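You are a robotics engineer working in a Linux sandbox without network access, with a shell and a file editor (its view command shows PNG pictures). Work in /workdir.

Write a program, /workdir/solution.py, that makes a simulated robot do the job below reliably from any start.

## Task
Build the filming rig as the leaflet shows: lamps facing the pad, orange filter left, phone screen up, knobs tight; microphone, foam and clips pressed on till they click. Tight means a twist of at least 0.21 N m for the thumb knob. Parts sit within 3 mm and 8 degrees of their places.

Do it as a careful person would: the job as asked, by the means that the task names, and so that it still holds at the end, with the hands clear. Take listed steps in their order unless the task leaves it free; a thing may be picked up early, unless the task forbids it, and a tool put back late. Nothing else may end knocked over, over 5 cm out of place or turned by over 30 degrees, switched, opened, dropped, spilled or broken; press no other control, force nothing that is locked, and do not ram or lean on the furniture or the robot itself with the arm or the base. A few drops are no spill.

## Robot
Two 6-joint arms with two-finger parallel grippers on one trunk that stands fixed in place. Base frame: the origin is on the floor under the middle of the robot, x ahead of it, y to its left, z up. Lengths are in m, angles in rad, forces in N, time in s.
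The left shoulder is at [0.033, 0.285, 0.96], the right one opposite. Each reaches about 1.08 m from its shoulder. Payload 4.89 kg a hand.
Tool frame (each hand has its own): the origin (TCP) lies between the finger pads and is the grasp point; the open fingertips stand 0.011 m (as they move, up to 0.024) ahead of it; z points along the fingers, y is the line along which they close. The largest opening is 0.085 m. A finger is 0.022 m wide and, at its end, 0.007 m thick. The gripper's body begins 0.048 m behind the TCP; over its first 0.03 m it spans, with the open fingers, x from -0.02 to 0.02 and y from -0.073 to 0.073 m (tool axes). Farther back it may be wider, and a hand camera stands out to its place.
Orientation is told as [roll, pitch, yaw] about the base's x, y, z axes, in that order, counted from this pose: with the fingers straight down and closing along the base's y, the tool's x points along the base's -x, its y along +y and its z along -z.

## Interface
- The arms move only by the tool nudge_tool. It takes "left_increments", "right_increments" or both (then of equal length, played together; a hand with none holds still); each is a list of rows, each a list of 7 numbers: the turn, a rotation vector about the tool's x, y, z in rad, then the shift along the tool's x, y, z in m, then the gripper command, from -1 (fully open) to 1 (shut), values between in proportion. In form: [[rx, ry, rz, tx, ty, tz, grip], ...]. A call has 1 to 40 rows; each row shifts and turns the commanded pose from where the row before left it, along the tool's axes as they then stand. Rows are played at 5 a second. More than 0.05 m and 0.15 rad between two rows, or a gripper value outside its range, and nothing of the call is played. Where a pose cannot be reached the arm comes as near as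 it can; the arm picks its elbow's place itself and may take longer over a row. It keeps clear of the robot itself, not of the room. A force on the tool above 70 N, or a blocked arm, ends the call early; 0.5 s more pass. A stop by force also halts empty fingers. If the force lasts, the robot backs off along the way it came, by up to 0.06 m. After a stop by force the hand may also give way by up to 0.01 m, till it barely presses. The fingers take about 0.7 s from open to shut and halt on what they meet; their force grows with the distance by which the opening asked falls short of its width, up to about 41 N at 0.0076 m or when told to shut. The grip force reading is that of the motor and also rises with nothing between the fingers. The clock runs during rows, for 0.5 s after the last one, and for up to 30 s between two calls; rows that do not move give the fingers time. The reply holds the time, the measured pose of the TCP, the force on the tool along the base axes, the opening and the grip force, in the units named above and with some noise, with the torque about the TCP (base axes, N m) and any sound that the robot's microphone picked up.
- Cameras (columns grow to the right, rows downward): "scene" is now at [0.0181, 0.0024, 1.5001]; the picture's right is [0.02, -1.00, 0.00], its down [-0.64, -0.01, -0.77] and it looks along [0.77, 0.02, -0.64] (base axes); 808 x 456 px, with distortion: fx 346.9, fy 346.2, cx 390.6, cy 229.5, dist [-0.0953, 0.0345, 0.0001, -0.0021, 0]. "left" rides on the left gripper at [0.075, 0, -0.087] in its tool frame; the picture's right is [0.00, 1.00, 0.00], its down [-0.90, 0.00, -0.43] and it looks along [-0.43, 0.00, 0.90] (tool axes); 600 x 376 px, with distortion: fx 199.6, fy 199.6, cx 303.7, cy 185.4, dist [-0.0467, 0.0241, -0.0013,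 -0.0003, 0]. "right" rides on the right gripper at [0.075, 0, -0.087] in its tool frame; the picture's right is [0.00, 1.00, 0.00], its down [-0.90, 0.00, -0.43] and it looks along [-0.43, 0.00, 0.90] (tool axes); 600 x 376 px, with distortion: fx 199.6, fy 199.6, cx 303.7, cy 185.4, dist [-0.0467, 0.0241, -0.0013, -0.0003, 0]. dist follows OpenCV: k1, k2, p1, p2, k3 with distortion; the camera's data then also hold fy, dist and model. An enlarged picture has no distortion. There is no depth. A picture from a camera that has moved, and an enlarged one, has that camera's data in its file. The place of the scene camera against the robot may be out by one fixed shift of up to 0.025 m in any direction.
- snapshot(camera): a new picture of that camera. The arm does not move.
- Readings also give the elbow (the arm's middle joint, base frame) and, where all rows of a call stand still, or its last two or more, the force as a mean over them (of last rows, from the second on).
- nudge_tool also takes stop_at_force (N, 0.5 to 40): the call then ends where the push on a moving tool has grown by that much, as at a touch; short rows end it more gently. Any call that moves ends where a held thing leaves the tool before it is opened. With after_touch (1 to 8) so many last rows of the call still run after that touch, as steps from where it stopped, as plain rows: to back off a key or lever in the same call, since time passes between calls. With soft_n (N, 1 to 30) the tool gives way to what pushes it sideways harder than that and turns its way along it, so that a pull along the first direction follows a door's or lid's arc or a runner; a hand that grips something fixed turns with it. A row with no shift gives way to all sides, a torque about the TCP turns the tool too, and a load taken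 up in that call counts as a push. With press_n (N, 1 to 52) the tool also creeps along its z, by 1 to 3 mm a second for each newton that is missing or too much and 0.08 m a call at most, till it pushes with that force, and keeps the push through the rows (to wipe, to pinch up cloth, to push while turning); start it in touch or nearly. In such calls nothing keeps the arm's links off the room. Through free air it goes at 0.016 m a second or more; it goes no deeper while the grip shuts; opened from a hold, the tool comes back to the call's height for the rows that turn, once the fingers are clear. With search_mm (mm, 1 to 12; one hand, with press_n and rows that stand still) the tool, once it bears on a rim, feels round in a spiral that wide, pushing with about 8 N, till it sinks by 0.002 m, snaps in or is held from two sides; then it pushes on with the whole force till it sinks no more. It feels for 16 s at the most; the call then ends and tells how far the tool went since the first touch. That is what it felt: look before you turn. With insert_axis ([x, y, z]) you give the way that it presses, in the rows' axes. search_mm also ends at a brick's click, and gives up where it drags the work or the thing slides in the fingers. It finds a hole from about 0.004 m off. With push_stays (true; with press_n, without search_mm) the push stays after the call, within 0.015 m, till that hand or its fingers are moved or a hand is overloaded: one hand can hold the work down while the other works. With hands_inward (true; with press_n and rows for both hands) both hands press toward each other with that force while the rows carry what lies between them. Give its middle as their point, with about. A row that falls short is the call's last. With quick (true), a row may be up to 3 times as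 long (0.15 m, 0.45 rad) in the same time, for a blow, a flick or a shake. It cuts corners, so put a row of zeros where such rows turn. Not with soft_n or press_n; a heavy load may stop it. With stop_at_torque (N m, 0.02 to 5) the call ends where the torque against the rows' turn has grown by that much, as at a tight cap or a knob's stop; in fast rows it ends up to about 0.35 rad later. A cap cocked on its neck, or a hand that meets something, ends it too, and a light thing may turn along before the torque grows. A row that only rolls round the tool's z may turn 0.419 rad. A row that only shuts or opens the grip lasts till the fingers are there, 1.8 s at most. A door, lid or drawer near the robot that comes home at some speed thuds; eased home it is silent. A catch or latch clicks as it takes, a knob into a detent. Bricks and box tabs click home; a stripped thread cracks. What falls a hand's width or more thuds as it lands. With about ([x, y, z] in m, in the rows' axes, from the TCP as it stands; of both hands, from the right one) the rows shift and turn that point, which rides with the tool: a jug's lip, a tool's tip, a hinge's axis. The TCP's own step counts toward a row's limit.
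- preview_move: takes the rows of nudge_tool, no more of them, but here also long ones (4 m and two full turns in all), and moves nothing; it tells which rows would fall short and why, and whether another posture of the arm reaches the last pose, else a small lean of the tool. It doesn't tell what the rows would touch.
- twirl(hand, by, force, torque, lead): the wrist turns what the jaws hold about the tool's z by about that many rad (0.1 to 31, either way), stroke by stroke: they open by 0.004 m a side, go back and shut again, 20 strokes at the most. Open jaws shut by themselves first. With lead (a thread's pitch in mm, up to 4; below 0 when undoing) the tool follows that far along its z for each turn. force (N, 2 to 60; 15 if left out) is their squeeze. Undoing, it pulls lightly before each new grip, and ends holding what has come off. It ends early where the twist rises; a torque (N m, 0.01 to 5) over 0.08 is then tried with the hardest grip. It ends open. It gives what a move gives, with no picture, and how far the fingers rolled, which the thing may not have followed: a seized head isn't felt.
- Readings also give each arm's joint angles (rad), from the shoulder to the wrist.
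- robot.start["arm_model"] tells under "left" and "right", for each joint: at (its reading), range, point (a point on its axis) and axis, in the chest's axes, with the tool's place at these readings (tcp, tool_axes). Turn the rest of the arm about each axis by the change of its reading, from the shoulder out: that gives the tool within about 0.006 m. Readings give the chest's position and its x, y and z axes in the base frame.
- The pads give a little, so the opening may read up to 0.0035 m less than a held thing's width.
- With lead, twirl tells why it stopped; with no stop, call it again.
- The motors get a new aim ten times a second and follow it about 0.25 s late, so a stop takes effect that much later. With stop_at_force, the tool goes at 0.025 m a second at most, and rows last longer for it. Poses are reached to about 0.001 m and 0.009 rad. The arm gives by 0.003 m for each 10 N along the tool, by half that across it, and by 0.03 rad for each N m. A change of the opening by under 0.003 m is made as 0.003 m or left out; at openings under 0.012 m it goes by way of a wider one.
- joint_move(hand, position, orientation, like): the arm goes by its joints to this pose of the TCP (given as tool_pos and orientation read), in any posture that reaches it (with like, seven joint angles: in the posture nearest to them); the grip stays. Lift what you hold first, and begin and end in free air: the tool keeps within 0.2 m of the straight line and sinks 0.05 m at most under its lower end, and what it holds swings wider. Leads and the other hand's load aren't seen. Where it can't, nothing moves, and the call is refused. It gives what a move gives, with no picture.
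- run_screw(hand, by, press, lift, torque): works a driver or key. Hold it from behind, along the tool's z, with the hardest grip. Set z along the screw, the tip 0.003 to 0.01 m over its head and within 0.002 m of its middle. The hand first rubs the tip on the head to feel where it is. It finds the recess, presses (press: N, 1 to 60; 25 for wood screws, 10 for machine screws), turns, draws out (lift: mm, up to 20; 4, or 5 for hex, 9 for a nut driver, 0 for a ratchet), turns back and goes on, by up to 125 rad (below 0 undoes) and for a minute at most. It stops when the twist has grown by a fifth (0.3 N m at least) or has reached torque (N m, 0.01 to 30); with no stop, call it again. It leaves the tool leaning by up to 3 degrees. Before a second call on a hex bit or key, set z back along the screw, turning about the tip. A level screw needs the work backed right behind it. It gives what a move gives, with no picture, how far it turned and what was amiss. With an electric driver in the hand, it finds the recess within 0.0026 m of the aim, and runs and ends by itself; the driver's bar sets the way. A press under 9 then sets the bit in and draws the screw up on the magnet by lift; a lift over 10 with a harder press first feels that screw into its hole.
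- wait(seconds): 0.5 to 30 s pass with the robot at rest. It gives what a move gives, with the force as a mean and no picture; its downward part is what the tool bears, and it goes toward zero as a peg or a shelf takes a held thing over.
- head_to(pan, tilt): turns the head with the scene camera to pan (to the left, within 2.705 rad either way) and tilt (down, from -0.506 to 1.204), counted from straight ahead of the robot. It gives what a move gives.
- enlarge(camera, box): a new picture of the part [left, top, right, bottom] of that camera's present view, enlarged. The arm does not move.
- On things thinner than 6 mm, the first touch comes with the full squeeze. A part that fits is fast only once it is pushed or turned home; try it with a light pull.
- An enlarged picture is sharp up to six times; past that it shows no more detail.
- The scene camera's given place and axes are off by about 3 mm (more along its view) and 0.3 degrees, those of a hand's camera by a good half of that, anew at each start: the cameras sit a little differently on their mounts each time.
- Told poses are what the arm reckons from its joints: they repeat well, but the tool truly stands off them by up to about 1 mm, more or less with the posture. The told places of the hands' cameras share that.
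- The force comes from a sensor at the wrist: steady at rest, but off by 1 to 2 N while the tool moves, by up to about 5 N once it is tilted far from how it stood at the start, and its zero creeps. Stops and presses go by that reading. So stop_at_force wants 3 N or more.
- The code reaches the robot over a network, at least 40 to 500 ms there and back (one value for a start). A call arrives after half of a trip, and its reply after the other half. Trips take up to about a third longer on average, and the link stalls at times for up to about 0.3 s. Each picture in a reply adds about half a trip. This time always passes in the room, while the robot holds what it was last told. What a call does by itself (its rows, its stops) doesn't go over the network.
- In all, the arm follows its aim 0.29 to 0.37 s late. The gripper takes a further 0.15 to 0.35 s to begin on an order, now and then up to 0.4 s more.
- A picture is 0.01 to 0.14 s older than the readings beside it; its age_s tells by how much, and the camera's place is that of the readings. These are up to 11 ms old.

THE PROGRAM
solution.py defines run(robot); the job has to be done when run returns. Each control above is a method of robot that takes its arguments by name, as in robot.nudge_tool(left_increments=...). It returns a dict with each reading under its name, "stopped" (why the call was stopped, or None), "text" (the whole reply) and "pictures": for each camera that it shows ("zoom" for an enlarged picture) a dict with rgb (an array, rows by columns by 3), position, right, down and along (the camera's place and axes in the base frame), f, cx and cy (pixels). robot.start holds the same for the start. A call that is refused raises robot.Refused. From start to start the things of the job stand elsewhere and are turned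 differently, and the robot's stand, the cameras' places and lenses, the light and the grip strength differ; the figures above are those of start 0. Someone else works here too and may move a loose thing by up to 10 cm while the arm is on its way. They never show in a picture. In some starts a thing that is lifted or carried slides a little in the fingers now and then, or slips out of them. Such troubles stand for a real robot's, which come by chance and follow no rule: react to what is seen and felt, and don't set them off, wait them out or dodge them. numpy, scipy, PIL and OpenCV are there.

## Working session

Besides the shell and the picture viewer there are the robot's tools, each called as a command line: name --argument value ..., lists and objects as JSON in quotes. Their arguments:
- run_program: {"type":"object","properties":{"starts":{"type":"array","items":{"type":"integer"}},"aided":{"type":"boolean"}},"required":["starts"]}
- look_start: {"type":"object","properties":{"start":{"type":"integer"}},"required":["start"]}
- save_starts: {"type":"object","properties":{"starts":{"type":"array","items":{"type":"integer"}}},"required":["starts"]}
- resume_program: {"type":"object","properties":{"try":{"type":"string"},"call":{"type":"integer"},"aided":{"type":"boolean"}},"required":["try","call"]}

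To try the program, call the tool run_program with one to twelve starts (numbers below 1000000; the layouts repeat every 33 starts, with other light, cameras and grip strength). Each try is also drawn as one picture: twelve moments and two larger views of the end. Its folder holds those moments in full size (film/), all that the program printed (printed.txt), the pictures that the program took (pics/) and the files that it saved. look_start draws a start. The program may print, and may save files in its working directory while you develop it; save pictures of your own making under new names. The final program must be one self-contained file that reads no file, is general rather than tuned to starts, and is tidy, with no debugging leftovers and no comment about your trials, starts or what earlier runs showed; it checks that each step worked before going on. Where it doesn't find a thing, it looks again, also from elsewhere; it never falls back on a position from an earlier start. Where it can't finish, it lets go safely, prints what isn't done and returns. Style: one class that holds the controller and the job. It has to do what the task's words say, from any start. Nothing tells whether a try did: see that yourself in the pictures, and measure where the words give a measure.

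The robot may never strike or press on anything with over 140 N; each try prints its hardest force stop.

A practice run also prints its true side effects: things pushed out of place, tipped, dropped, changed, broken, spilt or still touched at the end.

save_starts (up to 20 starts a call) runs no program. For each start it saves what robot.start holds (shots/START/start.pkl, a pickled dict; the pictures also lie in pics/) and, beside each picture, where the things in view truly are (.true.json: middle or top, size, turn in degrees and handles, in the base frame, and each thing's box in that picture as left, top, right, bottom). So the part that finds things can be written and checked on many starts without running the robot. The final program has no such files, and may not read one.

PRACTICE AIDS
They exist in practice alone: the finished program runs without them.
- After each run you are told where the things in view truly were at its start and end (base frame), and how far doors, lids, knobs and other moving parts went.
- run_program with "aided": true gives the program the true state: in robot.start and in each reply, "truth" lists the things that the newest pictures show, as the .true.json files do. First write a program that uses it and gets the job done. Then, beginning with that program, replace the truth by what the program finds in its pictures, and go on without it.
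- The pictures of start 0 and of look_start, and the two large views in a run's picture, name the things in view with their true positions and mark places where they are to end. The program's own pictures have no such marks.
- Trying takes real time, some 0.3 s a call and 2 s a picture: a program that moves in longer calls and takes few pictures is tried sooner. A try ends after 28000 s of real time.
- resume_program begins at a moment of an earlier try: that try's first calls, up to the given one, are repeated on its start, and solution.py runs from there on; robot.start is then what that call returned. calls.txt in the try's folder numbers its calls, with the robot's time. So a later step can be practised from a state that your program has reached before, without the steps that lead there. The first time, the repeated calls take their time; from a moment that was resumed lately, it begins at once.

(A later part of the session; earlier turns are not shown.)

```bash
cd /workdir; cat src/e_find.py src/f_kinds.py
```

```text
# ---------------------------------------------------------------- finding things

EDGE_WORTH = 10 * MM


def aspect(shape, sight):
    """Evenly drawn samples of the skin and the edges that show from that side, and what each kind adds up to."""
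    if sight not in shape.aspects:
        toward = unit(np.array(sight, float))
        front1, front2 = shape.face1 @ toward, shape.face2 @ toward
        outline = (front1 * front2 < 0) | shape.sharp & (np.maximum(front1, front2) > 0.02)
        lengths = shape.pitch * shape.weight * outline * np.linalg.norm(np.cross(shape.tangent, toward), axis=1)
        areas = (1.5 * shape.pitch) ** 2 * np.maximum(shape.skin_normal @ toward, 0)
        drawn = []
        for points, weights in ((shape.skin, areas), (shape.edge, EDGE_WORTH * lengths)):
            front = np.flatnonzero(weights)
            weights[front[hidden(shape, points[front], shape.middle + toward)]] = 0
            drawn += [np.searchsorted(np.cumsum(weights), (0.3 + 0.618034 * np.arange(250)) % 1 * weights.sum()), weights.sum()]
        shape.aspects[sight] = drawn
    return shape.aspects[sight]


def evidence(shape, poses, views, samples=250):
    """How much of the pictures each pose of the shape accounts for, and the most that it could.

    Matching tones count by their area and matching edges by their length.
    """
    gained, possible, seen = np.zeros((3, len(poses)))
    middles = place(poses, shape.middle)
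    for view in views:
        pixels, depth = project(view, middles)
        near = np.flatnonzero(in_frame(view, pixels, -0.6 * view.f * shape.radius / depth[:, None]))
        local = (inv(view.pose) @ poses[near]).astype(np.float32)
        sights = (6 * unit(inv(local)[:, :3, 3] - shape.middle)).round().astype(int)
        _, first, groups = np.unique(sights @ [1, 16, 256], return_index=True, return_inverse=True)
        for group, sight in enumerate(sights[first]):
            members = groups == group
            skin, area, edge, length = aspect(shape, tuple(sight))
            skin, edge = skin[:samples // 2], edge[:samples]
            turn, count = local[members, :3, :3].transpose(1, 0, 2), len(skin)
            x, y, z = turn @ np.vstack([shape.skin[skin], shape.edge[edge]]).T.astype(np.float32) + local[members, :3, 3].T[..., None]
            x, y = x / np.maximum(z, 0.01), y / np.maximum(z, 0.01)
            column, row = ((view.f * u + (float(middle) + 0.5)).astype(np.int32) for u, middle in zip((x, y), view.centre))
            height, width = view.free.shape
            shown = (column > 0) & (column < width) & (row > 0) & (row < height)
            cells = (row * width + column) * shown
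            free = view.free.take(cells) & shown
            dx, dy, dz = turn @ shape.tangent[edge].T.astype(np.float32)
            dx, dy = dx - x[:, count:] * dz, dy - y[:, count:] * dz
            grain = view.grain.reshape(-1, 2).take(cells[:, count:], 0)
            aligned = (grain[..., 0] * (dx * dx - dy * dy) + grain[..., 1] * 2 * dx * dy) / (dx * dx + dy * dy + 1e-6)
            tones = view.tones.take(cells[:, :count] * len(TONES) + shape.skin_tone[skin])
            gained[near[members]] += (area / 50 * np.mean(tones * free[:, :count], 1)
                                      + length * np.mean((aligned - 0.2) * free[:, count:], 1))
            possible[near[members]] += area * free[:, :count].mean(1) + 0.8 * length * free[:, count:].mean(1)
            seen[near[members]] += shown.mean(1)
    return gained / (seen + 0.3), possible / (seen + 0.3)


def sampled(views, maps, points):
    """The mean of the views' maps at the points; zero where no view shows them."""
    total, seen = np.zeros((2,) + points.shape[:-1], np.float32)
    for view, values in zip(views, maps):
        pixels = project(view, points)[0]
        shown = in_frame(view, pixels)
        column, row = pixels[shown].round().astype(int).T
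        total[shown] += values[row, column]
        seen += shown
    return total / np.maximum(seen, 1)


def likely_spots(views, tone, size, area, count):
    """Places within the area (lowest and highest x, y) where the views show a patch of that tone and size."""
    cell = 2.5 * MM
    grid = np.stack(np.meshgrid(np.arange(area[0][0], area[1][0], cell), np.arange(area[0][1], area[1][1], cell),
                                [MAT + 0.015], indexing="ij"), -1)[:, :, 0]
    total = sampled(views, [np.maximum(view.tones[..., TONES.index(tone)], 0) / 50 * view.free for view in views], grid)
    total = cv2.GaussianBlur(total, (0, 0), 0.4 * size / cell)
    spots, least = [], max(0.15 * total.max(), 0.002)
    while len(spots) < count and total.max() > least:
        spots.append(grid[np.unravel_index(total.argmax(), total.shape)])
        total[np.linalg.norm(grid - spots[-1], axis=-1) < size] = 0
    return spots


def wood_border(views, poses, wood, other):
    """How well each pose puts the one row of points on bare wood and their partners on something cooler."""
    warmth = sampled(views, [np.log(view.soft[..., 0] / view.soft[..., 2]) for view in views], place(poses, np.vstack([wood, other])))
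    return np.clip(warmth[..., :len(wood)] - warmth[..., len(wood):], -0.05, 0.2).mean(-1)


def tray_pose(views, middle):
    """The pose of the tray of felt that lies somewhere around that middle."""
    border = np.array([p for a in np.linspace(-0.9, 0.9, 6) for s in (-1, 1) for p in ((a, s, 1), (s, a, 1))])
    felt = np.array([0.15, 0.135, 0.008])
    for step, (rows, columns), turn in ((0.008, (15, 21), 0.04), (0.003, (5, 5), 0.015)):
        offsets = step * np.array(list(product(range(-rows, rows + 1), range(-columns, columns + 1), [0])))
        poses = np.concatenate([shifted(np.tile(pose(middle, rot(yaw * Z)), (len(offsets), 1, 1)), offsets)
                                for yaw in np.arange(-0.16, 0.17, turn)])
        best = poses[wood_border(views, poses, border * (felt + [step, step, 0]), border * (felt - [step, step, 0])).argmax()]
        middle = best[:3, 3]
    return best


def leaflet_pose(views, middle):
    """Where the wood behind the trays gives way to the white foot of the leaflet, or else to what was not seen."""
    poses = np.array([pose(middle + x * X, rot(yaw * Z)) for x in np.arange(0.19, 0.36, 0.004) for yaw in np.arange(-0.26, 0.27, 0.02)])
    foot = np.arange(-0.13, 0.13, 0.004)[:, None] * Y
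    return poses[wood_border(views, poses, foot - 0.005 * X, foot + 0.003 * X).argmax()]


def resting(shape, turns, spots, ground):
    """Poses with these rotations that have their middles over the spots and rest at that height."""
    poses = np.tile(np.eye(4), (len(turns), 1, 1))
    poses[:, :3, :3] = turns
    poses[:, :2, 3] = (np.asarray(spots)[..., :3] - turns @ shape.middle)[:, :2]
    poses[:, 2, 3] = ground - (turns[:, 2] @ shape.corners.T).min(1)
    return poses


def ways_to_lie(ups, turns, step):
    """Rotations that bring one of these directions of a shape upward, at every step of the compass that looks different."""
    return np.array([rot(Z * np.radians(yaw)) @ turn_onto(up, Z)
                     for up in ups for yaw in range(0, 360 // turns if up[2] else 360, step)])


def scatter(shape, poses, steps):
    """The poses, each shifted to every point of a level grid."""
    offsets = max(3 * MM, shape.radius / 15) * np.array([(x, y, 0) for x, y in product(range(-steps, steps + 1), repeat=2)
                                                         if x * x + y * y <= steps * (steps + 1)])
    return shifted(np.repeat(poses[:, None], len(offsets), 1), offsets).reshape(-1, 4, 4)


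def distinct(shape, poses, scores, count, apart=None):
    """The best poses, of which no two are alike."""
    marks = place(poses, shape.middle + shape.radius * np.eye(3))
    scores, chosen = scores.copy(), []
    while len(chosen) < count and scores.max() > -np.inf:
        chosen.append(scores.argmax())
        scores[np.abs(marks - marks[chosen[-1]]).max((1, 2)) < (apart or 0.3 * shape.radius)] = -np.inf
    return poses[chosen]


def climb(shape, poses, views, lean, grounds):
    """Picks the best of many guesses and improves them by random trial, resting at one of these heights; gives the best few."""
    random = np.random.default_rng(1)
    scores = np.concatenate([worth(shape, part, views, 40) for part in np.array_split(poses, len(poses) // 20000 + 1)])
    best = np.argsort(-scores)[:3000]
    poses = distinct(shape, poses[best], scores[best], 80)
    stride = max(2.5 * MM, shape.radius / 20)
    for scale, count in ((1, 50), (1, 30), (0.7, 20), (0.5, 15), (0.35, 6), (0.2, 6)):
        tries = 2400 // max(len(poses), 20)
        trial = np.repeat(poses, tries, 0)
        moves = random.normal(size=(len(trial), 6)) * scale * [stride, stride, 0, lean, lean, stride / shape.radius]
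        trial = resting(shape, rot(moves[:, 3:]) @ trial[:, :3, :3], place(trial, shape.middle) + moves[:, :3],
                        random.choice(grounds, len(trial))).reshape(-1, tries, 4, 4)
        trial[:, 0] = poses
        scores = worth(shape, trial.reshape(-1, 4, 4), views, 90).reshape(-1, tries)
        poses = distinct(shape, trial[np.arange(len(poses)), scores.argmax(1)], scores.max(1), count)
    return poses


def worth(shape, poses, views, samples=250):
    """The evidence for each pose beyond what any background gives."""
    gained, possible = evidence(shape, poses, views, samples)
    return gained - 0.15 * possible


def showing(views, shape, T):
    """The views that show most of the shape at that pose."""
    shares = [in_frame(view, project(view, place(T, shape.edge[::5]))[0]).mean() for view in views]
    return [views[k] for k in np.argsort(shares)[::-1][:4] if shares[k] > 0.3 * max(shares)]


def laid_flat(shape, T, ups):
    """The nearest pose with one of these sides straight up, set on the table or a tray if it is that near."""
    up = max((T[:3, :3] @ way for way in ups), key=lambda way: way[2])
    turn = turn_onto(up, Z) @ T[:3, :3]
    T = pose(place(T, shape.middle) - turn @ shape.middle, turn)
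    lifts = np.array([TABLE, MAT]) - place(T, shape.corners)[:, 2].min()
    lift = lifts[np.abs(lifts).argmin()]
    return shifted(T, lift * Z * (abs(lift) < 4 * MM))


def best_fit(shape, guesses, views, ups, lean, grounds):
    """The pose that the views bear out best, starting from the guesses; with the share of it that they show."""
    fits = [(-np.inf, guesses[0], 0.0)]
    for T in climb(shape, guesses, views, lean, grounds):
        near = showing(views, shape, T)
        if near:
            leaning = refine(shape, T, near, [0.004, 0.004, 0.001] + [0.5 * lean + 0.003] * 2 + [0.1])[0]
            flat = refine(shape, laid_flat(shape, leaning, ups), near, [0.004, 0.004, 0.0005, 1e-4, 1e-4, 0.1])[0]
            gained, possible = evidence(shape, np.array([leaning, flat]), near)
            fits += zip((gained - 0.2 * possible) * [1, 1.08], (leaning, flat), gained / np.maximum(possible, 1e-9))
    return max(fits, key=lambda fit: fit[0])[1:]


def search(kind, views, spots, steps=5):
    """The best pose of a part of that kind near the spots, and the share of it that the views show."""
    turns = ways_to_lie(kind.ups, kind.turns, 10 if kind.shape.radius > 0.05 else 15)
    guesses = np.concatenate([resting(kind.shape, turns, spot, np.mean(kind.grounds)) for spot in spots])
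    guesses = scatter(kind.shape, guesses, steps * (1 + (len(kind.ups) == 1)))
    return best_fit(kind.shape, guesses, views, all_ups(kind), 0.1 * (kind.name != "base"), kind.grounds)


def slides(shape, T, pads, view):
    """The likeliest poses of a held part that may have slid and turned between the pads from that pose."""
    random, best = np.random.default_rng(2), T[None]
    for scales, tries, count in (([0.25, 1], 1200, 12), ([0.25], 80, 6), ([0.08], 80, 2)):
        moves = random.normal(size=(tries * len(best), 3)) * [0.01, 0.01, 0.5] * random.choice(scales, (tries * len(best), 3))
        motions = np.tile(np.eye(4), (len(moves), 1, 1))
        motions[:, :3, :3], motions[:, [0, 2], 3] = rot(moves[:, 2:] * Y), moves[:, :2]
        trial = np.concatenate([best, pads @ motions @ inv(pads) @ np.repeat(best, tries, 0)])
        best = distinct(shape, trial, worth(shape, trial, [view], 120), count, 3 * MM)
    return best


def all_ups(kind):
    return [rot(Z * 2 * np.pi * k / kind.turns) @ up for up in kind.ups for k in range(kind.turns)]


# ---------------------------------------------------------------- kinds of parts and ways to hold them

ROUND = 18
APPROACH, LIFT, HOVER = 0.045, 0.03, 0.006
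REGRIP = 1.0
CLICKING = ("microphone", "foam", "clip")
KNOB_RIM, KNOB_GAP, STROKE_STEP = 12.5 * MM * Z, 0.044, np.radians(7.5)
THREAD, LEAD, TIGHT = 39.0, 0.19 * MM, 0.31


def like_turns(turns):
    return np.array([pose(turn=rot(Z * 2 * np.pi * k / turns)) for k in range(turns)])


def make_grips(shape, axis, width, centres, turns):
    """Tool poses on a part for jaws that close along that axis, for each of its like turns; with what each costs.

    A grip is the better the more of the pads it uses and the nearer they are to the part's middle.
    """
    width *= MM
    tip = tip_reach(width)
    ahead = -Z if axis is not Z else -X
    signs = (1, -1) if turns % 2 or axis is Z else (1,)
    poses = np.array([pose(np.array(centre) * MM + turn @ [aside * MM, 0, overlap * MM - tip], turn)
                      for sign in signs for tilt in np.radians(np.arange(0, 360, 15))
                      for turn in [rot(axis * tilt) @ np.c_[np.cross(sign * axis, ahead), sign * axis, ahead]]
                      for centre in centres for aside in (-6, 0, 6) for overlap in (-1, 0.5, 2, 3.5, 5, 7, 10, 14)])
    pad = np.array([(x * MM, 0, tip - back * MM) for x in range(-9, 10, 3) for back in range(1, 32, 3)])
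    touching = np.all([gap_to(shape, np.eye(4), place(poses, pad + side * (width / 2 - 0.7 * MM) * Y), 0.0, MM) < 0
                       for side in (-1, 1)], 0)
    count = np.maximum(touching.sum(1), 1)
    lever = np.sum(place(poses, pad) * touching[..., None], 1) / count[:, None] - shape.middle
    cost = 2 / np.sqrt(count) + np.linalg.norm(lever * [30, 30, 2], axis=1)
    poses, cost = poses[count > 3], cost[count > 3]
    balls = hand_balls(min(width + 4 * MM, FULL_OPEN))
    gaps = gap_to(shape, np.eye(4), place(poses, balls[:, :3]), balls[:, 3], 6 * MM)
    free = (gaps[:, :FINGER_BALLS].min(1) > MM) & (gaps[:, FINGER_BALLS:].min(1) > 2 * MM)
    return like_turns(turns)[:, None] @ poses[free], np.full(free.sum(), width), cost[free]


def part_kinds():
    """What there is to know of each kind of part.

    count: how many there are; turns: how many turns about z look alike; tones: what gives it away;
    ups: which sides may lie upward; stands: which of them it can be put down with;
    jaws: the axes, widths and points by which it can be held.
    """
    def column(*heights):
        return [(0, 0, z) for z in heights]

    sockets = [(s * SOCKET_AT[0], SOCKET_AT[1], 28) for s in (-1, 1)]
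    gel = [(X, 3.1, column(46)), (Y, 34.9, column(46))]
    table = {
        "base": (1, 1, ["slate"], [Z], [], [(X, 31.7, sockets), (Y, 31.7, sockets)]),
        "bridge": (1, 2, ["red"], [Z, -Z], [Z], [(Y, 62.8, column(4)), (Y, 10.4, [(0, -26.2, 4), (0, 26.2, 4)])]),
        "phone": (1, 2, ["black"], [Z], [Z], [(Y, 56, [(x, 0, 4.5) for x in (-28, 0, 28)])]),
        "pad": (1, 2, ["red"], [Z], [Z], [(X, 58.2, [(0, y, 8) for y in (-28, 0, 28)])]),
        "orange filter": (1, 2, ["orange"], [Z, X], [], gel),
        "blue filter": (1, 2, ["blue"], [Z, X], [], gel),
        "upright": (2, 4, [], [Z, X], [X], [(X, 19.7, column(80, 135))]),
        "microphone": (1, ROUND, ["black"], [Z, X], [], [(X, 17.8, column(55))]),
        "clip": (2, 2, ["yellow"], [Z, -Z, X], [Z, X], [(Y, 71, column(10)), (X, 16, column(16)), (Z, 3.8, column(16.1))]),
        "foam": (1, ROUND, ["red"], [Z, -Z, X], [Z, X], [(X, 30, column(15))]),
        "battery": (2, 2, ["green"], [Z, -Z, X, Y], [Z, X, Y],
                    [(X, 10.8, column(19, 32)), (Y, 26.7, column(19, 32)), (Z, 37.8, column(18.9))]),
        "lamp": (2, 1, ["hole", "dark", "yellow"], [Z, -Z, X, -X, Y, -Y], [Z, X],
                 [(Y, 39.7, [(-3, 0, 25), (-3, 0, 38)]), (X, 32.3, [(0.15, -14, 36), (0.15, 14, 36)])]),
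        "knob": (2, ROUND, ["hole", "dark"], [Z, -Z, X], [Z, X], [(X, 31.8, column(12.5))]),
    }
    grounds = {"base": [TABLE], "bridge": [TABLE, MAT, MAT + 0.01], "phone": [TABLE, MAT, MAT + 0.008]}
    shapes, kinds = part_shapes(), {}
    for name, (count, turns, tones, ups, stands, jaws) in table.items():
        grips, widths, costs = zip(*[make_grips(shapes[name], *jaw, turns) for jaw in jaws])
        kinds[name] = Record(name=name, shape=shapes[name], count=count, turns=turns, tones=tones, ups=ups, stands=stands,
                             grounds=grounds.get(name, [TABLE, MAT]), grips=np.concatenate(grips, 1),
                             widths=np.concatenate(widths), costs=np.concatenate(costs))
    return kinds


def leaflet_steps():
    """The leaflet's steps; each is a list of places that may be filled in any order.

    A place has the kind of its part, the place that it is built on, its pose there,
    and the way from that pose to where the part is free.
    """
    def spot(name, kind, host, at, way, yaw=0):
        return Record(name=name, kind=kind, host=host, at=pose(np.array(at) * MM, rot(Z * yaw)), way=np.array(way) * MM,
                      slack=4 * MM if kind in CLICKING else 2 * MM, posts=[], part=None, fast=False)

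    sides = SIDE.items()
    base = spot("base", "base", None, (0, 0, 0), (0, 0, 0))
    microphone = spot("microphone", "microphone", base, (*RING_AT, 10), (0, 0, 15))
    lamps = [spot(f"{side} lamp", "lamp", base, (s * SHOE_AT[0], SHOE_AT[1], 8.4), (0, -24, 0), np.pi * (s > 0)) for side, s in sides]
    uprights = [spot(f"{side} upright", "upright", base, (s * SOCKET_AT[0], SOCKET_AT[1], 8), (0, 0, 31.5)) for side, s in sides]
    bridge = spot("bridge", "bridge", base, (0, SOCKET_AT[1], 158.5), (0, 0, 21.5))
    bridge.posts = uprights
    return [[base], [spot("pad", "pad", base, (*PAD_AT, 9), (0, 0, 3))], [microphone],
            [spot("foam", "foam", microphone, (0, 0, 70), (0, 0, 18))], lamps,
            [spot(f"{side} battery", "battery", lamp, (-6, 0, 26), (0, 0, 23)) for side, lamp in zip(SIDE, lamps)],
            [spot(kind, kind, lamp, (12.15, 0, 12), (0, 0, 37)) for kind, lamp in zip(("orange filter", "blue filter"), lamps)],
            uprights, [bridge],
            [spot(f"{side} knob", "knob", upright, (0, 0, 165.2), (0, 0, 7)) for side, upright in zip(SIDE, uprights)],
            [spot("phone", "phone", bridge, (0, 0, 6), (0, 0, 6.3))],
            [spot(f"{side} clip", "clip", bridge, (40 * s, 0, 3), (0, 0, 12.5)) for side, s in sides]]


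def part_balls(shape, hold):
    """Small balls on a part's edges and skin, in the frame that the part has this pose in."""
    points = np.vstack([shape.edge[::len(shape.edge) // 70 + 1], shape.skin[::len(shape.skin) // 50 + 1]])
    return np.c_[place(hold, points), np.zeros(len(points))]


def ease(hand, kind, T, ways):
    """What each grip on a part at that pose costs that hand, as far as reach and tilt tell; the hand must also go these ways."""
    tools = T @ kind.grips
    costs = np.full(tools.shape[:2], np.inf)
    upper = tools[..., 2, 2] < -0.3
    room = np.min([reach_room(hand, shifted(tools[upper], way)) for way in ways], 0)
    tilt = np.arccos(np.clip(-tools[upper][:, 2, 2], -1, 1))
    costs[upper] = np.where(room > 0.002, 0.7 * tilt ** 2 + 0.3 * np.clip(1 - room / 0.025, 0, 1), np.inf)
    return costs + kind.costs / 2


def headroom(kind, T):
    """No cost for the grips that keep the hand above the ground that a part at that pose lies on; else no end of it."""
    tools, ground = T @ kind.grips, place(T, kind.shape.corners)[:, 2].min()
    costs = np.zeros(tools.shape[:2])
    for width in np.unique(kind.widths):
        balls, rows = hand_balls(width), tools[:, kind.widths == width, 2]
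        lowest = (rows[..., :3] @ balls[:, :3].T - balls[:, 3]).min(-1) + rows[..., 3]
        costs[:, kind.widths == width] = np.where(lowest > ground + 0.9 * MM, 0, np.inf)
    return costs


def cheapest(costs, extra, goal):
    """The cheapest chain of moves from state 0 to the goal state, given the costs by hand, state and grip.

    Gives its cost and its moves as (hand, grip, from, to).
    """
    left = np.where(np.arange(costs.shape[1]) == goal, 0, np.inf)
    for _ in range(3):
        held = (costs + left[:, None]).min(1)
        left = np.minimum(left, (costs + held[:, None]).min((0, 2)) + extra)
    moves, state = [], 0
    while state != goal and left[0] < np.inf:
        hand, grip = np.unravel_index((costs[:, state] + (costs + left[:, None]).min(1)).argmin(), costs[:, 0].shape)
        moves.append((hand, grip, state, (costs[hand, :, grip] + left).argmin()))
        state = moves[-1][3]
    return left[0], moves
```

```bash
cd /workdir; cat src/m_class.py src/n_plan.py
```

```text
# ---------------------------------------------------------------- the robot and its job

PARKED = {name: pose((0.42, -0.42 * side, 1.1), DOWN) for name, side in SIDE.items()}


class Trouble(Exception):
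    """Something did not work out; look tells whether things may lie otherwise than thought."""

    def __init__(self, reason, look=True):
        super().__init__(reason)
        self.look = look


class RigBuilder:
    """Controls the robot and does the job."""

    def __init__(self, robot):
        self.robot, self.reply = robot, robot.start
        self.kinds, self.models = part_kinds(), fixture_shapes()
        self.things = [Record(kind=kind, shape=kind.shape, pose=None, support=0.0, host=None)
                       for kind in self.kinds.values() for _ in range(kind.count)]
        self.fixtures, self.hands = [], {}
        self.wall, self.steps, self.base = 0.65, leaflet_steps(), None
        self.clicks, self.surveys, self.reason = 0, 0, ""
        for name in SIDE:
            hand = self.hands[name] = Record(name=name, gap=FULL_OPEN, load=None, engaged=None, calibrated=False, lens=robot.start["pictures"][name])
            hand.aim = self.measured(hand)
            hand.mount = hand.told_mount = inv(hand.aim) @ told_pose(hand.lens)

    # ------------------------------------------------------------ moving

    def reading(self, hand, name):
        return np.array(self.reply[f"{hand.name}_{name}"], float)

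    def measured(self, hand):
        turn = Rotation.from_euler("xyz", self.reading(hand, "orientation")).as_matrix()
        return pose(self.reading(hand, "tool_pos"), turn @ DOWN)

    def play(self, hand, poses, rest=2, **options):
        """Sends the hand through the poses and lets it come to rest. Tells whether it went all the way.

        The robot takes rows to four decimals, so each row makes up for the rounding of those before it.
        """
        chain, rows = [hand.aim], []
        for T in poses:
            step = inv(chain[-1]) @ T
            rows.append(np.r_[rotvec(step[:3, :3]), step[:3, 3]].round(4))
            chain.append(chain[-1] @ pose(rows[-1][3:], rot(rows[-1][:3])))
        rows = np.c_[rows + [np.zeros(6)] * rest, np.full(len(rows) + rest, 1 - 2 * hand.gap / FULL_OPEN)]
        for chunk in np.array_split(rows, -(-len(rows) // 40)):
            self.reply = self.robot.nudge_tool(**{hand.name + "_increments": chunk.tolist()}, **options)
            self.clicks += any(sound in str(self.reply.get("heard")) for sound in ("click", "snap"))
            log("   play", hand.name, len(chunk), options, brief(self, hand, chain[-1]))  #D
            if self.reply["stopped"]:
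                break
        here = self.measured(hand)
        if "as far along as the tool got" in (self.reply["stopped"] or ""):
            way = np.concatenate([chain[:1]] + [line(A, B, 0.1 * MM) for A, B in zip(chain, chain[1:])])
            hand.aim = way[np.linalg.norm(inv(here) @ way - np.eye(4), axis=1).dot([0.05, 0.05, 0.05, 1]).argmin()]
        else:
            hand.aim = here if self.reply["stopped"] else chain[-1]
        return not self.reply["stopped"] and np.linalg.norm(here[:3, 3] - chain[-1][:3, 3]) < 4 * MM

    def reckon(self, hand):
        """In free air, takes up what the aim has strayed from the arm beyond the arm's own scatter."""
        here = self.measured(hand)
        shift, turn = here[:3, 3] - hand.aim[:3, 3], rotvec(here[:3, :3] @ hand.aim[:3, :3].T)
        hand.aim = pose(here[:3, 3] - np.clip(shift, -0.4 * MM, 0.4 * MM), rot(-np.clip(turn, -0.004, 0.004)) @ here[:3, :3])

    def settle(self, hand, goal, back, tip=0 * Z, within=0.2 * MM):
        """Brings the given point of the tool exactly onto the line that leads back from a near goal.

        Each move ends a little off in a way of its own, so it is repeated till one ends well.
        """
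        self.play(hand, line(hand.aim, goal, 0.004), 3)
        self.reckon(hand)
        for number in range(10):
            miss = place(self.measured(hand), tip) - place(goal, tip)
            miss -= unit(back) * (miss @ unit(back))
            log("   settle", 1000 * miss)  #D
            if np.linalg.norm(miss) < within * (1 + 0.1 * number):
                break
            hand.aim = shifted(hand.aim, miss * (0.4 if number else 0.2))
            self.play(hand, [shifted(goal, 1.2 * MM * (unit(back) - unit(miss))), goal], 3)

    def creep(self, hand, goal, force, step):
        """Goes straight to the goal in steps of that length, but stops at a touch. Tells whether it got there."""
        return self.play(hand, line(hand.aim, goal, step), stop_at_force=force)

    def set_gap(self, hand, gap):
        hand.gap = float(np.clip(gap, 0, FULL_OPEN))
        self.play(hand, [], 1)

    def opening(self, hand):
        return float(np.clip(self.reading(hand, "opening"), 0, FULL_OPEN))

    def obstacles(self, without=None):
        return [thing for thing in self.things + self.fixtures
                if thing is not without and thing.pose is not None and not self.holder(thing)]

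    def loose(self):
        return [thing for thing in self.things[1:] if thing.host is None]

    def clearance(self, hand, poses, balls, obstacles=None, far=0.03):
        """For each pose, how near the arm and the balls that ride on its tool come to anything, counted up to far."""
        links = arm_at(hand.name, joints_of(hand.name, poses)[0])[1]
        points = np.concatenate([place(poses, balls[:, :3]), links], 1)
        radii = np.r_[balls[:, 3], np.full(links.shape[1], LINK_RADIUS)]
        gaps = np.minimum((np.minimum(points[..., 2] - TABLE, self.wall - points[..., 1]) - radii).min(1), far)
        lows, highs = (points - radii[:, None]).min(1) - far, (points + radii[:, None]).max(1) + far
        for thing in self.obstacles() if obstacles is None else obstacles:
            corners = place(thing.pose, thing.shape.corners)
            near = (lows < corners.max(0)).all(1) & (highs > corners.min(0)).all(1) & (gaps > -0.005)
            gaps[near] = np.minimum(gaps[near], gap_to(thing.shape, thing.pose, points[near], radii, far).min(1))
        return gaps

    def outline(self, hand):
        """Balls that cover the hand as it is now, with what it holds."""
        balls = hand_balls(self.opening(hand))
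        return np.vstack([balls, part_balls(hand.load.shape, hand.hold)]) if hand.load else balls

    def route(self, hand, goal):
        """A way to the goal that rises, swings over all things and sinks again; None if there is none."""
        balls = self.outline(hand)
        if np.abs(inv(hand.aim) @ goal - np.eye(4)).max() < 0.2:
            straight = np.concatenate([hand.aim[None], line(hand.aim, goal, 0.005)])
            gaps = self.clearance(hand, straight, balls)
            if gaps.min() > min(gaps[0], gaps[-1], 8 * MM) - MM and reach_room(hand.name, straight).min() > 0:
                return line(hand.aim, goal, 0.015)

        def ramps(T):
            least = min(self.clearance(hand, T[None], balls)[0] - 1.5 * MM, 10 * MM)
            for height in (0, 0.03, 0.07, 0.12, 0.18, 0.26):
                poses = np.concatenate([T[None], line(T, raised(hand.name, T, height), 0.025)]) if height else T[None]
                if self.clearance(hand, poses, balls).min() >= least:
                    yield height, poses

        ups, downs = list(ramps(hand.aim)), list(ramps(goal))
        for (_, up), (_, down) in sorted(product(ups, downs), key=lambda pair: pair[0][0] + pair[1][0]):
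            across = swing(hand.name, up[-1], down[-1])
            checked = np.concatenate([up[-1:], across])
            lowest = (place(checked, balls[:, :3])[..., 2] - balls[:, 3]).min()
            if lowest > TABLE + 0.065 and self.clearance(hand, checked, balls).min() > 0.018:
                return np.concatenate([up[1:], across, down[::-1][1:]])
        return None

    def clear_way(self, hand):
        """Takes the other hand out of this one's way."""
        for other in self.hands.values():
            if other is not hand and np.linalg.norm(other.aim[:3, 3] - PARKED[other.name][:3, 3]) > 0.02:
                self.follow(other, PARKED[other.name])

    def travel(self, hand, goal):
        """Takes the hand to the goal through free air."""
        self.clear_way(hand)
        self.follow(hand, goal)

    def follow(self, hand, goal):
        way = self.route(hand, goal)
        if way is None:
            raise Trouble("no free way for the arm")
        self.play(hand, way)
        if self.reply["stopped"] or np.linalg.norm(self.measured(hand)[:3, 3] - goal[:3, 3]) > 0.015:
            raise Trouble("the arm was held up on its way")
        self.reckon(hand)

    # ------------------------------------------------------------ looking

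    def blockers(self, hand, tool, past_load=True):
        """What is in the way of the hand's camera: fingers, palm and the held part."""
        gap = self.opening(hand)
        found = [(self.models["finger"], tool @ pose((0, side * gap / 2, tip_reach(gap)), rot(Z * np.pi * (side < 0))))
                 for side in (-1, 1)] + [(self.models["palm"], tool)]
        return found + [(hand.load.shape, tool @ hand.hold)] if past_load and hand.load else found

    def shoot(self, hand, point, radius, past_load=True):
        """An enlarged picture of the surroundings of a point, from where the hand is."""
        lens = hand.lens
        seen = place(inv(hand.aim @ hand.mount), point)
        ray = seen[:2] / seen[2]
        middle = lens["f"] * ray * (1 + lens["dist"][0] * (ray @ ray) + lens["dist"][1] * (ray @ ray) ** 2)
        size = np.array(lens["rgb"].shape[1::-1])
        half = size / 2 * np.clip(2 * lens["f"] * radius / seen[2] / size[1], 0.167, 1)
        middle = np.clip(middle + [lens["cx"], lens["cy"]], half, size - half)
        picture = self.robot.enlarge(camera=hand.name, box=np.r_[middle - half, middle + half].tolist())["pictures"]["zoom"]
        tool = told_pose(picture) @ inv(hand.told_mount)
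        view = make_view(picture, tool @ hand.mount, self.blockers(hand, tool, past_load))
        view.tool = tool
        return view

    def calibrate(self, hand):
        """Finds how the hand's camera really sits, from where it sees the open fingertips."""
        view = self.shoot(hand, place(hand.aim, -0.002 * Z), 0.04)
        view.blockers = []
        T, support = refine(self.models["fingertips"], view.tool, [view], [0.003] * 3 + [0.004] * 3, reaches=(5, 4, 3, 2, 1.2, 0.7, 0.4))
        log("calibrate", hand.name, support, 1000 * (inv(T) @ view.pose - hand.mount)[:3, 3])  #D
        if support > 0.6:
            hand.mount = inv(T) @ view.pose
        return support > 0.6

    def vantages(self, hand, point, distance, sight, upright=0.0):
        """Tool poses from which the camera sees the point along about that sight, best first.

        With upright the picture's long side is kept across the table.
        """
        leans = [rot(np.radians(lean) * rot(Z * np.radians(way)) @ X)
                 for lean in (0, 10, 20, 30, 40, 50) for way in (range(0, 360, 30) if lean else [0])]
        ray = hand.mount[:3, :3] @ unit(np.array([0, -0.33, 1]))
        spins = rot(np.radians(np.arange(0, 360, 20))[:, None] * Z) @ DOWN @ turn_onto(ray, Z)
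        poses = np.tile(np.eye(4), (len(leans) * len(spins), 1, 1))
        poses[:, :3, :3] = (np.array(leans)[:, None] @ spins).reshape(-1, 3, 3)
        sights = poses[:, :3, :3] @ ray
        poses[:, :3, 3] = point - distance * sights - poses[:, :3, :3] @ hand.mount[:3, 3]
        journey = np.abs(joints_of(hand.name, poses)[0] - joints_of(hand.name, hand.aim)[0]).max(1)
        cost = angle(sights, sight) + 0.1 * journey + upright * np.abs(poses[:, 0, 1])
        order = np.argsort(cost)
        poses = poses[order[reach_room(hand.name, poses[order]) > 0.005]]
        for batch in np.array_split(poses, len(poses) // 40 + 1):
            yield from batch[self.clearance(hand, batch, self.outline(hand)) > 0.02]

    def survey(self):
        """Overlapping pictures of the whole working area, each time from other places."""
        views, sight = [], -Z + 0.25 * min(self.surveys, 1) * rot(2.4 * self.surveys * Z) @ X
        self.surveys += 1
        for name, columns in (("right", (-0.44, -0.2, 0.04)), ("left", (0.27, 0.5))):
            hand = self.hands[name]
            for row, x in enumerate((0.66, 0.82, 0.98)):
                for y in columns[::(-1) ** row]:
                    views += self.look(hand, np.array([x, y, TABLE]), 0.14, 0.4, sight, 0.7)
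        return views

    def look(self, hand, point, radius, distance, sight, upright=0.0):
        """A list with a picture of that place, if the hand can get a view of it."""
        for goal in islice(self.vantages(hand, point, distance, sight, upright), 6):
            if self.route(hand, goal) is not None:
                self.travel(hand, goal)
                hand.calibrated = hand.calibrated or self.calibrate(hand)
                return [self.shoot(hand, point, radius)]
        return []

    def find_furniture(self, views):
        """Finds the trays with their holders and the leaflet, and from them the table's front edge and the wall."""
        for name, side in SIDE.items():
            shape, T = self.models[name + " tray"], tray_pose(views, np.array([0.83, 0.06 - 0.305 * side, TABLE]))
            T = refine(shape, T, views, [0.002, 0.002, 1e-5, 1e-5, 1e-5, 0.01])[0]
            self.fixtures.append(Record(shape=shape, pose=T))
        left, right = (tray.pose for tray in self.fixtures)
        self.middle = (left[:3, 3] + right[:3, 3]) / 2
        self.front, self.wall = self.middle[0] - 0.195, self.middle[1] + 0.61
        self.fixtures.append(Record(shape=self.models["leaflet"], pose=leaflet_pose(views, self.middle)))
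        self.holders = {"upright": [left @ pose((0.12, -0.1, 0.008)), right @ pose((0.12, 0.1, 0.008))],
                        "microphone": [right @ pose((0.11, -0.09, 0.008))],
                        "orange filter": [left @ pose((-0.035, -0.015, 0.008), rot(Z * np.pi / 2))],
                        "blue filter": [right @ pose((-0.035, 0.015, 0.008), rot(Z * np.pi / 2))]}

    def mask(self, view, things):
        """Marks what these things and the wall hide in the view; parts may lie on the plates of trays and base."""
        for thing in things:
            cover(view, thing.shape.solids[int(thing.shape.radius > 0.15):] or thing.shape.solids, thing.pose)
        cover(view, [np.array(list(product(xs, ys, [0]))) for xs, ys in (((-0.4, 0, 0.4), (0.635, 0.9)), ((-0.5, -0.2), (0.4, 0.9)))],
              pose(self.middle))

    def take_stock(self):
        """Looks the whole table over and finds the base and all loose parts, the most telling ones first."""
        views = self.survey()
        if not self.fixtures:
            self.find_furniture(views)
        area, base = self.middle[:2] + [[-0.24, -0.62], [0.28, 0.6]], self.things[0]
        built = [thing for thing in self.things if thing.host]
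        for view in views:
            self.mask(view, self.fixtures)
        for thing in [base] + [thing for thing in self.loose() if not self.holder(thing)]:
            kind, T, share = thing.kind, None, 0.0
            if kind.name == "lamp" and self.surveys == 1:
                for view in views:
                    cover(view, base.shape.solids, base.pose)
            if kind.name in self.holders:
                T, share = best_fit(kind.shape, scatter(kind.shape, np.array(self.holders[kind.name]), 3), views, [Z], 0.01, [MAT])
            spots = [spot for tone in kind.tones for spot in likely_spots(views, tone, 0.8 * kind.shape.radius, area, 4)]
            if share < 0.15 and spots:
                T, share = search(kind, views, spots)
            log("stock", kind.name, "%.2f" % share, "" if T is None else lying(T, kind.shape), "" if T is None or thing.pose is None else moved(thing.pose, T, kind.shape))  #D
            if thing is base:
                if T is None:
                    raise Trouble("the base can't be found")
                self.place_base(T)
            else:
                thing.pose = T if share > 0.05 else None
            for view in views:
                self.mask(view, [thing] * (thing.pose is not None) + built * (thing is base))
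        show("survey", views, [(t.shape, t.pose) for t in self.obstacles() if hasattr(t, "kind")])  #D

    def place_base(self, T):
        """Takes a close look at the base, which was seen at that pose or turned about."""
        base, spot = self.things[0], self.steps[0][0]
        known, point = base.pose, place(T, base.shape.middle)
        self.relocate(base, T if known is None or np.abs(known - T).max() > 0.02 else known)
        views = self.look_around(self.nearest_hand(point), point, 0.13, 0.26, 2, 0.3)
        T, support = refine(base.shape, base.pose, views, [0.004, 0.004, 0.0005, 1e-3, 1e-3, 0.02], self.others(base), (4, 3, 2, 1.2, 0.7))
        log("base", support, moved(base.pose, T, base.shape))  #D
        if support < 0.4:
            raise Trouble("the base can't be found")
        self.relocate(base, T)
        self.base, spot.part, spot.fast = base, base, True

    def others(self, thing):
        """The things around this one, as they may hide it."""
        return [(other.shape, other.pose) for other in self.obstacles(thing)]

    def look_around(self, hand, point, radius, distance, count, lean=0.45):
        """Pictures of a place from several sides."""
        outward = unit((point - SHOULDER * [1, SIDE[hand.name], 1]) * [1, 1, 0])
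        views = [view for way in np.linspace(-1.3, 1.3, count)
                 for view in self.look(hand, point, radius, distance, rot(lean * np.cross(rot(way * Z) @ outward, Z)) @ -Z)]
        if not views:
            raise Trouble("the cameras can't get a view of it")
        return views

    def nearest_hand(self, point):
        return self.hands["left" if point[1] > 0 else "right"]

    def inspect(self, thing):
        """Looks closely at a loose part and finds how it lies."""
        shape, point = thing.shape, place(thing.pose, thing.shape.middle)
        views = self.look_around(self.nearest_hand(point), point, shape.radius + 0.015, max(0.19, 2 * shape.radius + 0.03), 2)
        for view in views:
            self.mask(view, [other for other in self.obstacles(thing) if not other.shape.high[2] > 0.1])
        fits = [refine(shape, T, views, [0.002] * 3 + [0.03] * 3, self.others(thing), (2, 1.2, 0.7, 0.5))
                for T in (search(thing.kind, views, [point], 3)[0], thing.pose)]
        T, thing.support = fits[worth(shape, np.array([fit[0] for fit in fits]), views).argmax()]
        log("inspect", thing.kind.name, "support %.2f of" % thing.support, np.array([f[1] for f in fits]), moved(thing.pose, T, shape), lying(T, shape)); show("inspect", views, [(shape, T)])  #D
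        if thing.support < 0.5:
            raise Trouble("it is not where it was")
        thing.pose = T

    # ------------------------------------------------------------ planning

    def jaw_room(self, hand, thing, T, tools, gap):
        """How near the hand, that far open, comes to anything on its way to these grips on a part at that pose."""
        poses = np.concatenate([tools @ pose(-back * Z) for back in (0, 0.012, 0.025, APPROACH)])
        obstacles = self.obstacles(thing) + [Record(shape=thing.shape, pose=T)]
        return self.clearance(hand, poses, hand_balls(min(gap, FULL_OPEN)), obstacles, 5 * MM).reshape(4, -1).min(0)

    def crowding(self, hand, thing, state, tools, width):
        """What the nearness of other things adds to the cost of these grips."""
        poses = np.concatenate([shifted(tools, way) for way in state.ways])
        shut = self.clearance(hand, poses, hand_balls(width), self.obstacles(thing), 5 * MM).reshape(len(state.ways), -1).min(0)
        narrow, wide = (self.jaw_room(hand, thing, state.pose, tools, width + 2 * margin) for margin in (state.margin, 7 * MM))
        reached = reach_room(hand.name, tools @ pose(-APPROACH * Z)) > 0.002
        costs = 0.25 * np.clip(1 - shut / (4 * MM), 0, 1) + 0.25 * np.clip(1 - np.minimum(wide, shut + MM) / (2 * MM), 0, 1)
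        return np.where(reached & (np.minimum(shut, narrow) > 0.9 * MM), costs, np.inf)

    def parking(self, thing, ups):
        """Poses with one of these sides up in which the part could be set down on free ground, each with what it costs."""
        grid = np.array(list(product(np.arange(self.front + 0.05, self.middle[0] + 0.14, 0.01),
                                     self.middle[1] + np.arange(-0.52, 0.53, 0.01), [TABLE])))
        size, level = min(thing.shape.radius, 0.06), np.ones(len(grid), bool)
        for tray in self.fixtures[:2]:
            inside = (tray.shape.high - np.abs(place(inv(tray.pose), grid)))[:, :2].min(1)
            grid[inside > 0, 2], level = MAT, level & (np.abs(inside) > 0.8 * size + 0.005)
        points = np.vstack([place(other.pose, np.vstack([other.shape.edge, other.shape.skin])) for other in self.obstacles(thing)])
        crowd = cKDTree(points[points[:, 2] > MAT + 0.5 * MM, :2])
        room = crowd.query(grid[:, :2])[0] - size
        level &= (np.abs(place(inv(self.base.pose), grid)) > self.base.shape.high + size + 0.01)[:, :2].any(1)
        costs = (10 * np.clip(0.055 - room, 0, 1) + 0.5 * np.linalg.norm(grid - thing.pose[:3, 3], axis=1)
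                 + 0.7 * (grid[:, 0] - self.front))
        costs[~level | (room < 0.012)] = np.inf
        turns, found = ways_to_lie(ups, thing.kind.turns, 30), []
        while len(turns) and costs.min() < np.inf and len(found) < 7 * len(turns):
            spot = grid[costs.argmin()]
            found += [(T, costs.min()) for T in resting(thing.shape, turns, spot, spot[2])
                      if crowd.query(place(T, thing.shape.edge)[:, :2])[0].min() > 6 * MM]
            costs[np.linalg.norm((grid - spot) * [0.7, 1, 0], axis=1) < 0.1] = np.inf
        return found

    def plan(self, thing, goal, way, parking=()):
        """The cheapest chain of moves that takes the part to the goal, which it enters against that way.

        Gives its cost and its first move, or None for that if there is none.
        """
        kind, hands = thing.kind, list(self.hands.values())
        lifted = [0 * Z, LIFT * Z]
        states = [Record(pose=thing.pose, ways=lifted, margin=3.5 * MM, extra=0.0),
                  Record(pose=goal, ways=[0 * Z, way / 2, way, way + HOVER * Z], margin=2 * MM, extra=0.0)]
        states += [Record(pose=T, ways=lifted, margin=3.5 * MM, extra=REGRIP + cost) for T, cost in parking]
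        costs = np.array([[ease(hand.name, kind, state.pose, state.ways[::len(state.ways) - 1]) for state in states] for hand in hands], np.float32)
        for k, state in enumerate(states):
            if k != 1:
                costs[:, k] += headroom(kind, state.pose)
        best, checked = costs.min(2), np.zeros(costs.shape, bool)
        for _ in range(400):
            cost, moves = cheapest(best, np.array([state.extra for state in states]) + 1e-3, 1)
            open_ends = [(h, a, b) for h, g, *ends in moves for a, b in (ends, ends[::-1]) if not checked[h, a, costs[h, a, :, g].argmin(), g]]
            if not open_ends:
                break
            for h, a, b in open_ends:
                promise = np.where(checked[h, a], np.inf, costs[h, a] + best[h, b])
                likes, grips = np.unravel_index(np.argsort(promise, None)[:min(80, np.isfinite(promise).sum())], promise.shape)
                for width in np.unique(kind.widths[grips]):
                    like, grip = likes[kind.widths[grips] == width], grips[kind.widths[grips] == width]
                    costs[h, a, like, grip] += self.crowding(hands[h], thing, states[a], states[a].pose @ kind.grips[like, grip], width)
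                checked[h, a, likes, grips], best[h, a] = True, costs[h, a].min(0)
        if open_ends or not moves:
            return np.inf, None
        h, grip, _, end = moves[0]
        take, leave = (kind.grips[costs[h, k, :, grip].argmin(), grip] for k in (0, end))
        return cost, Record(hand=hands[h], grip=take, width=kind.widths[grip], last=end == 1,
                            target=states[end].pose @ leave @ inv(take), count=len(moves))
```

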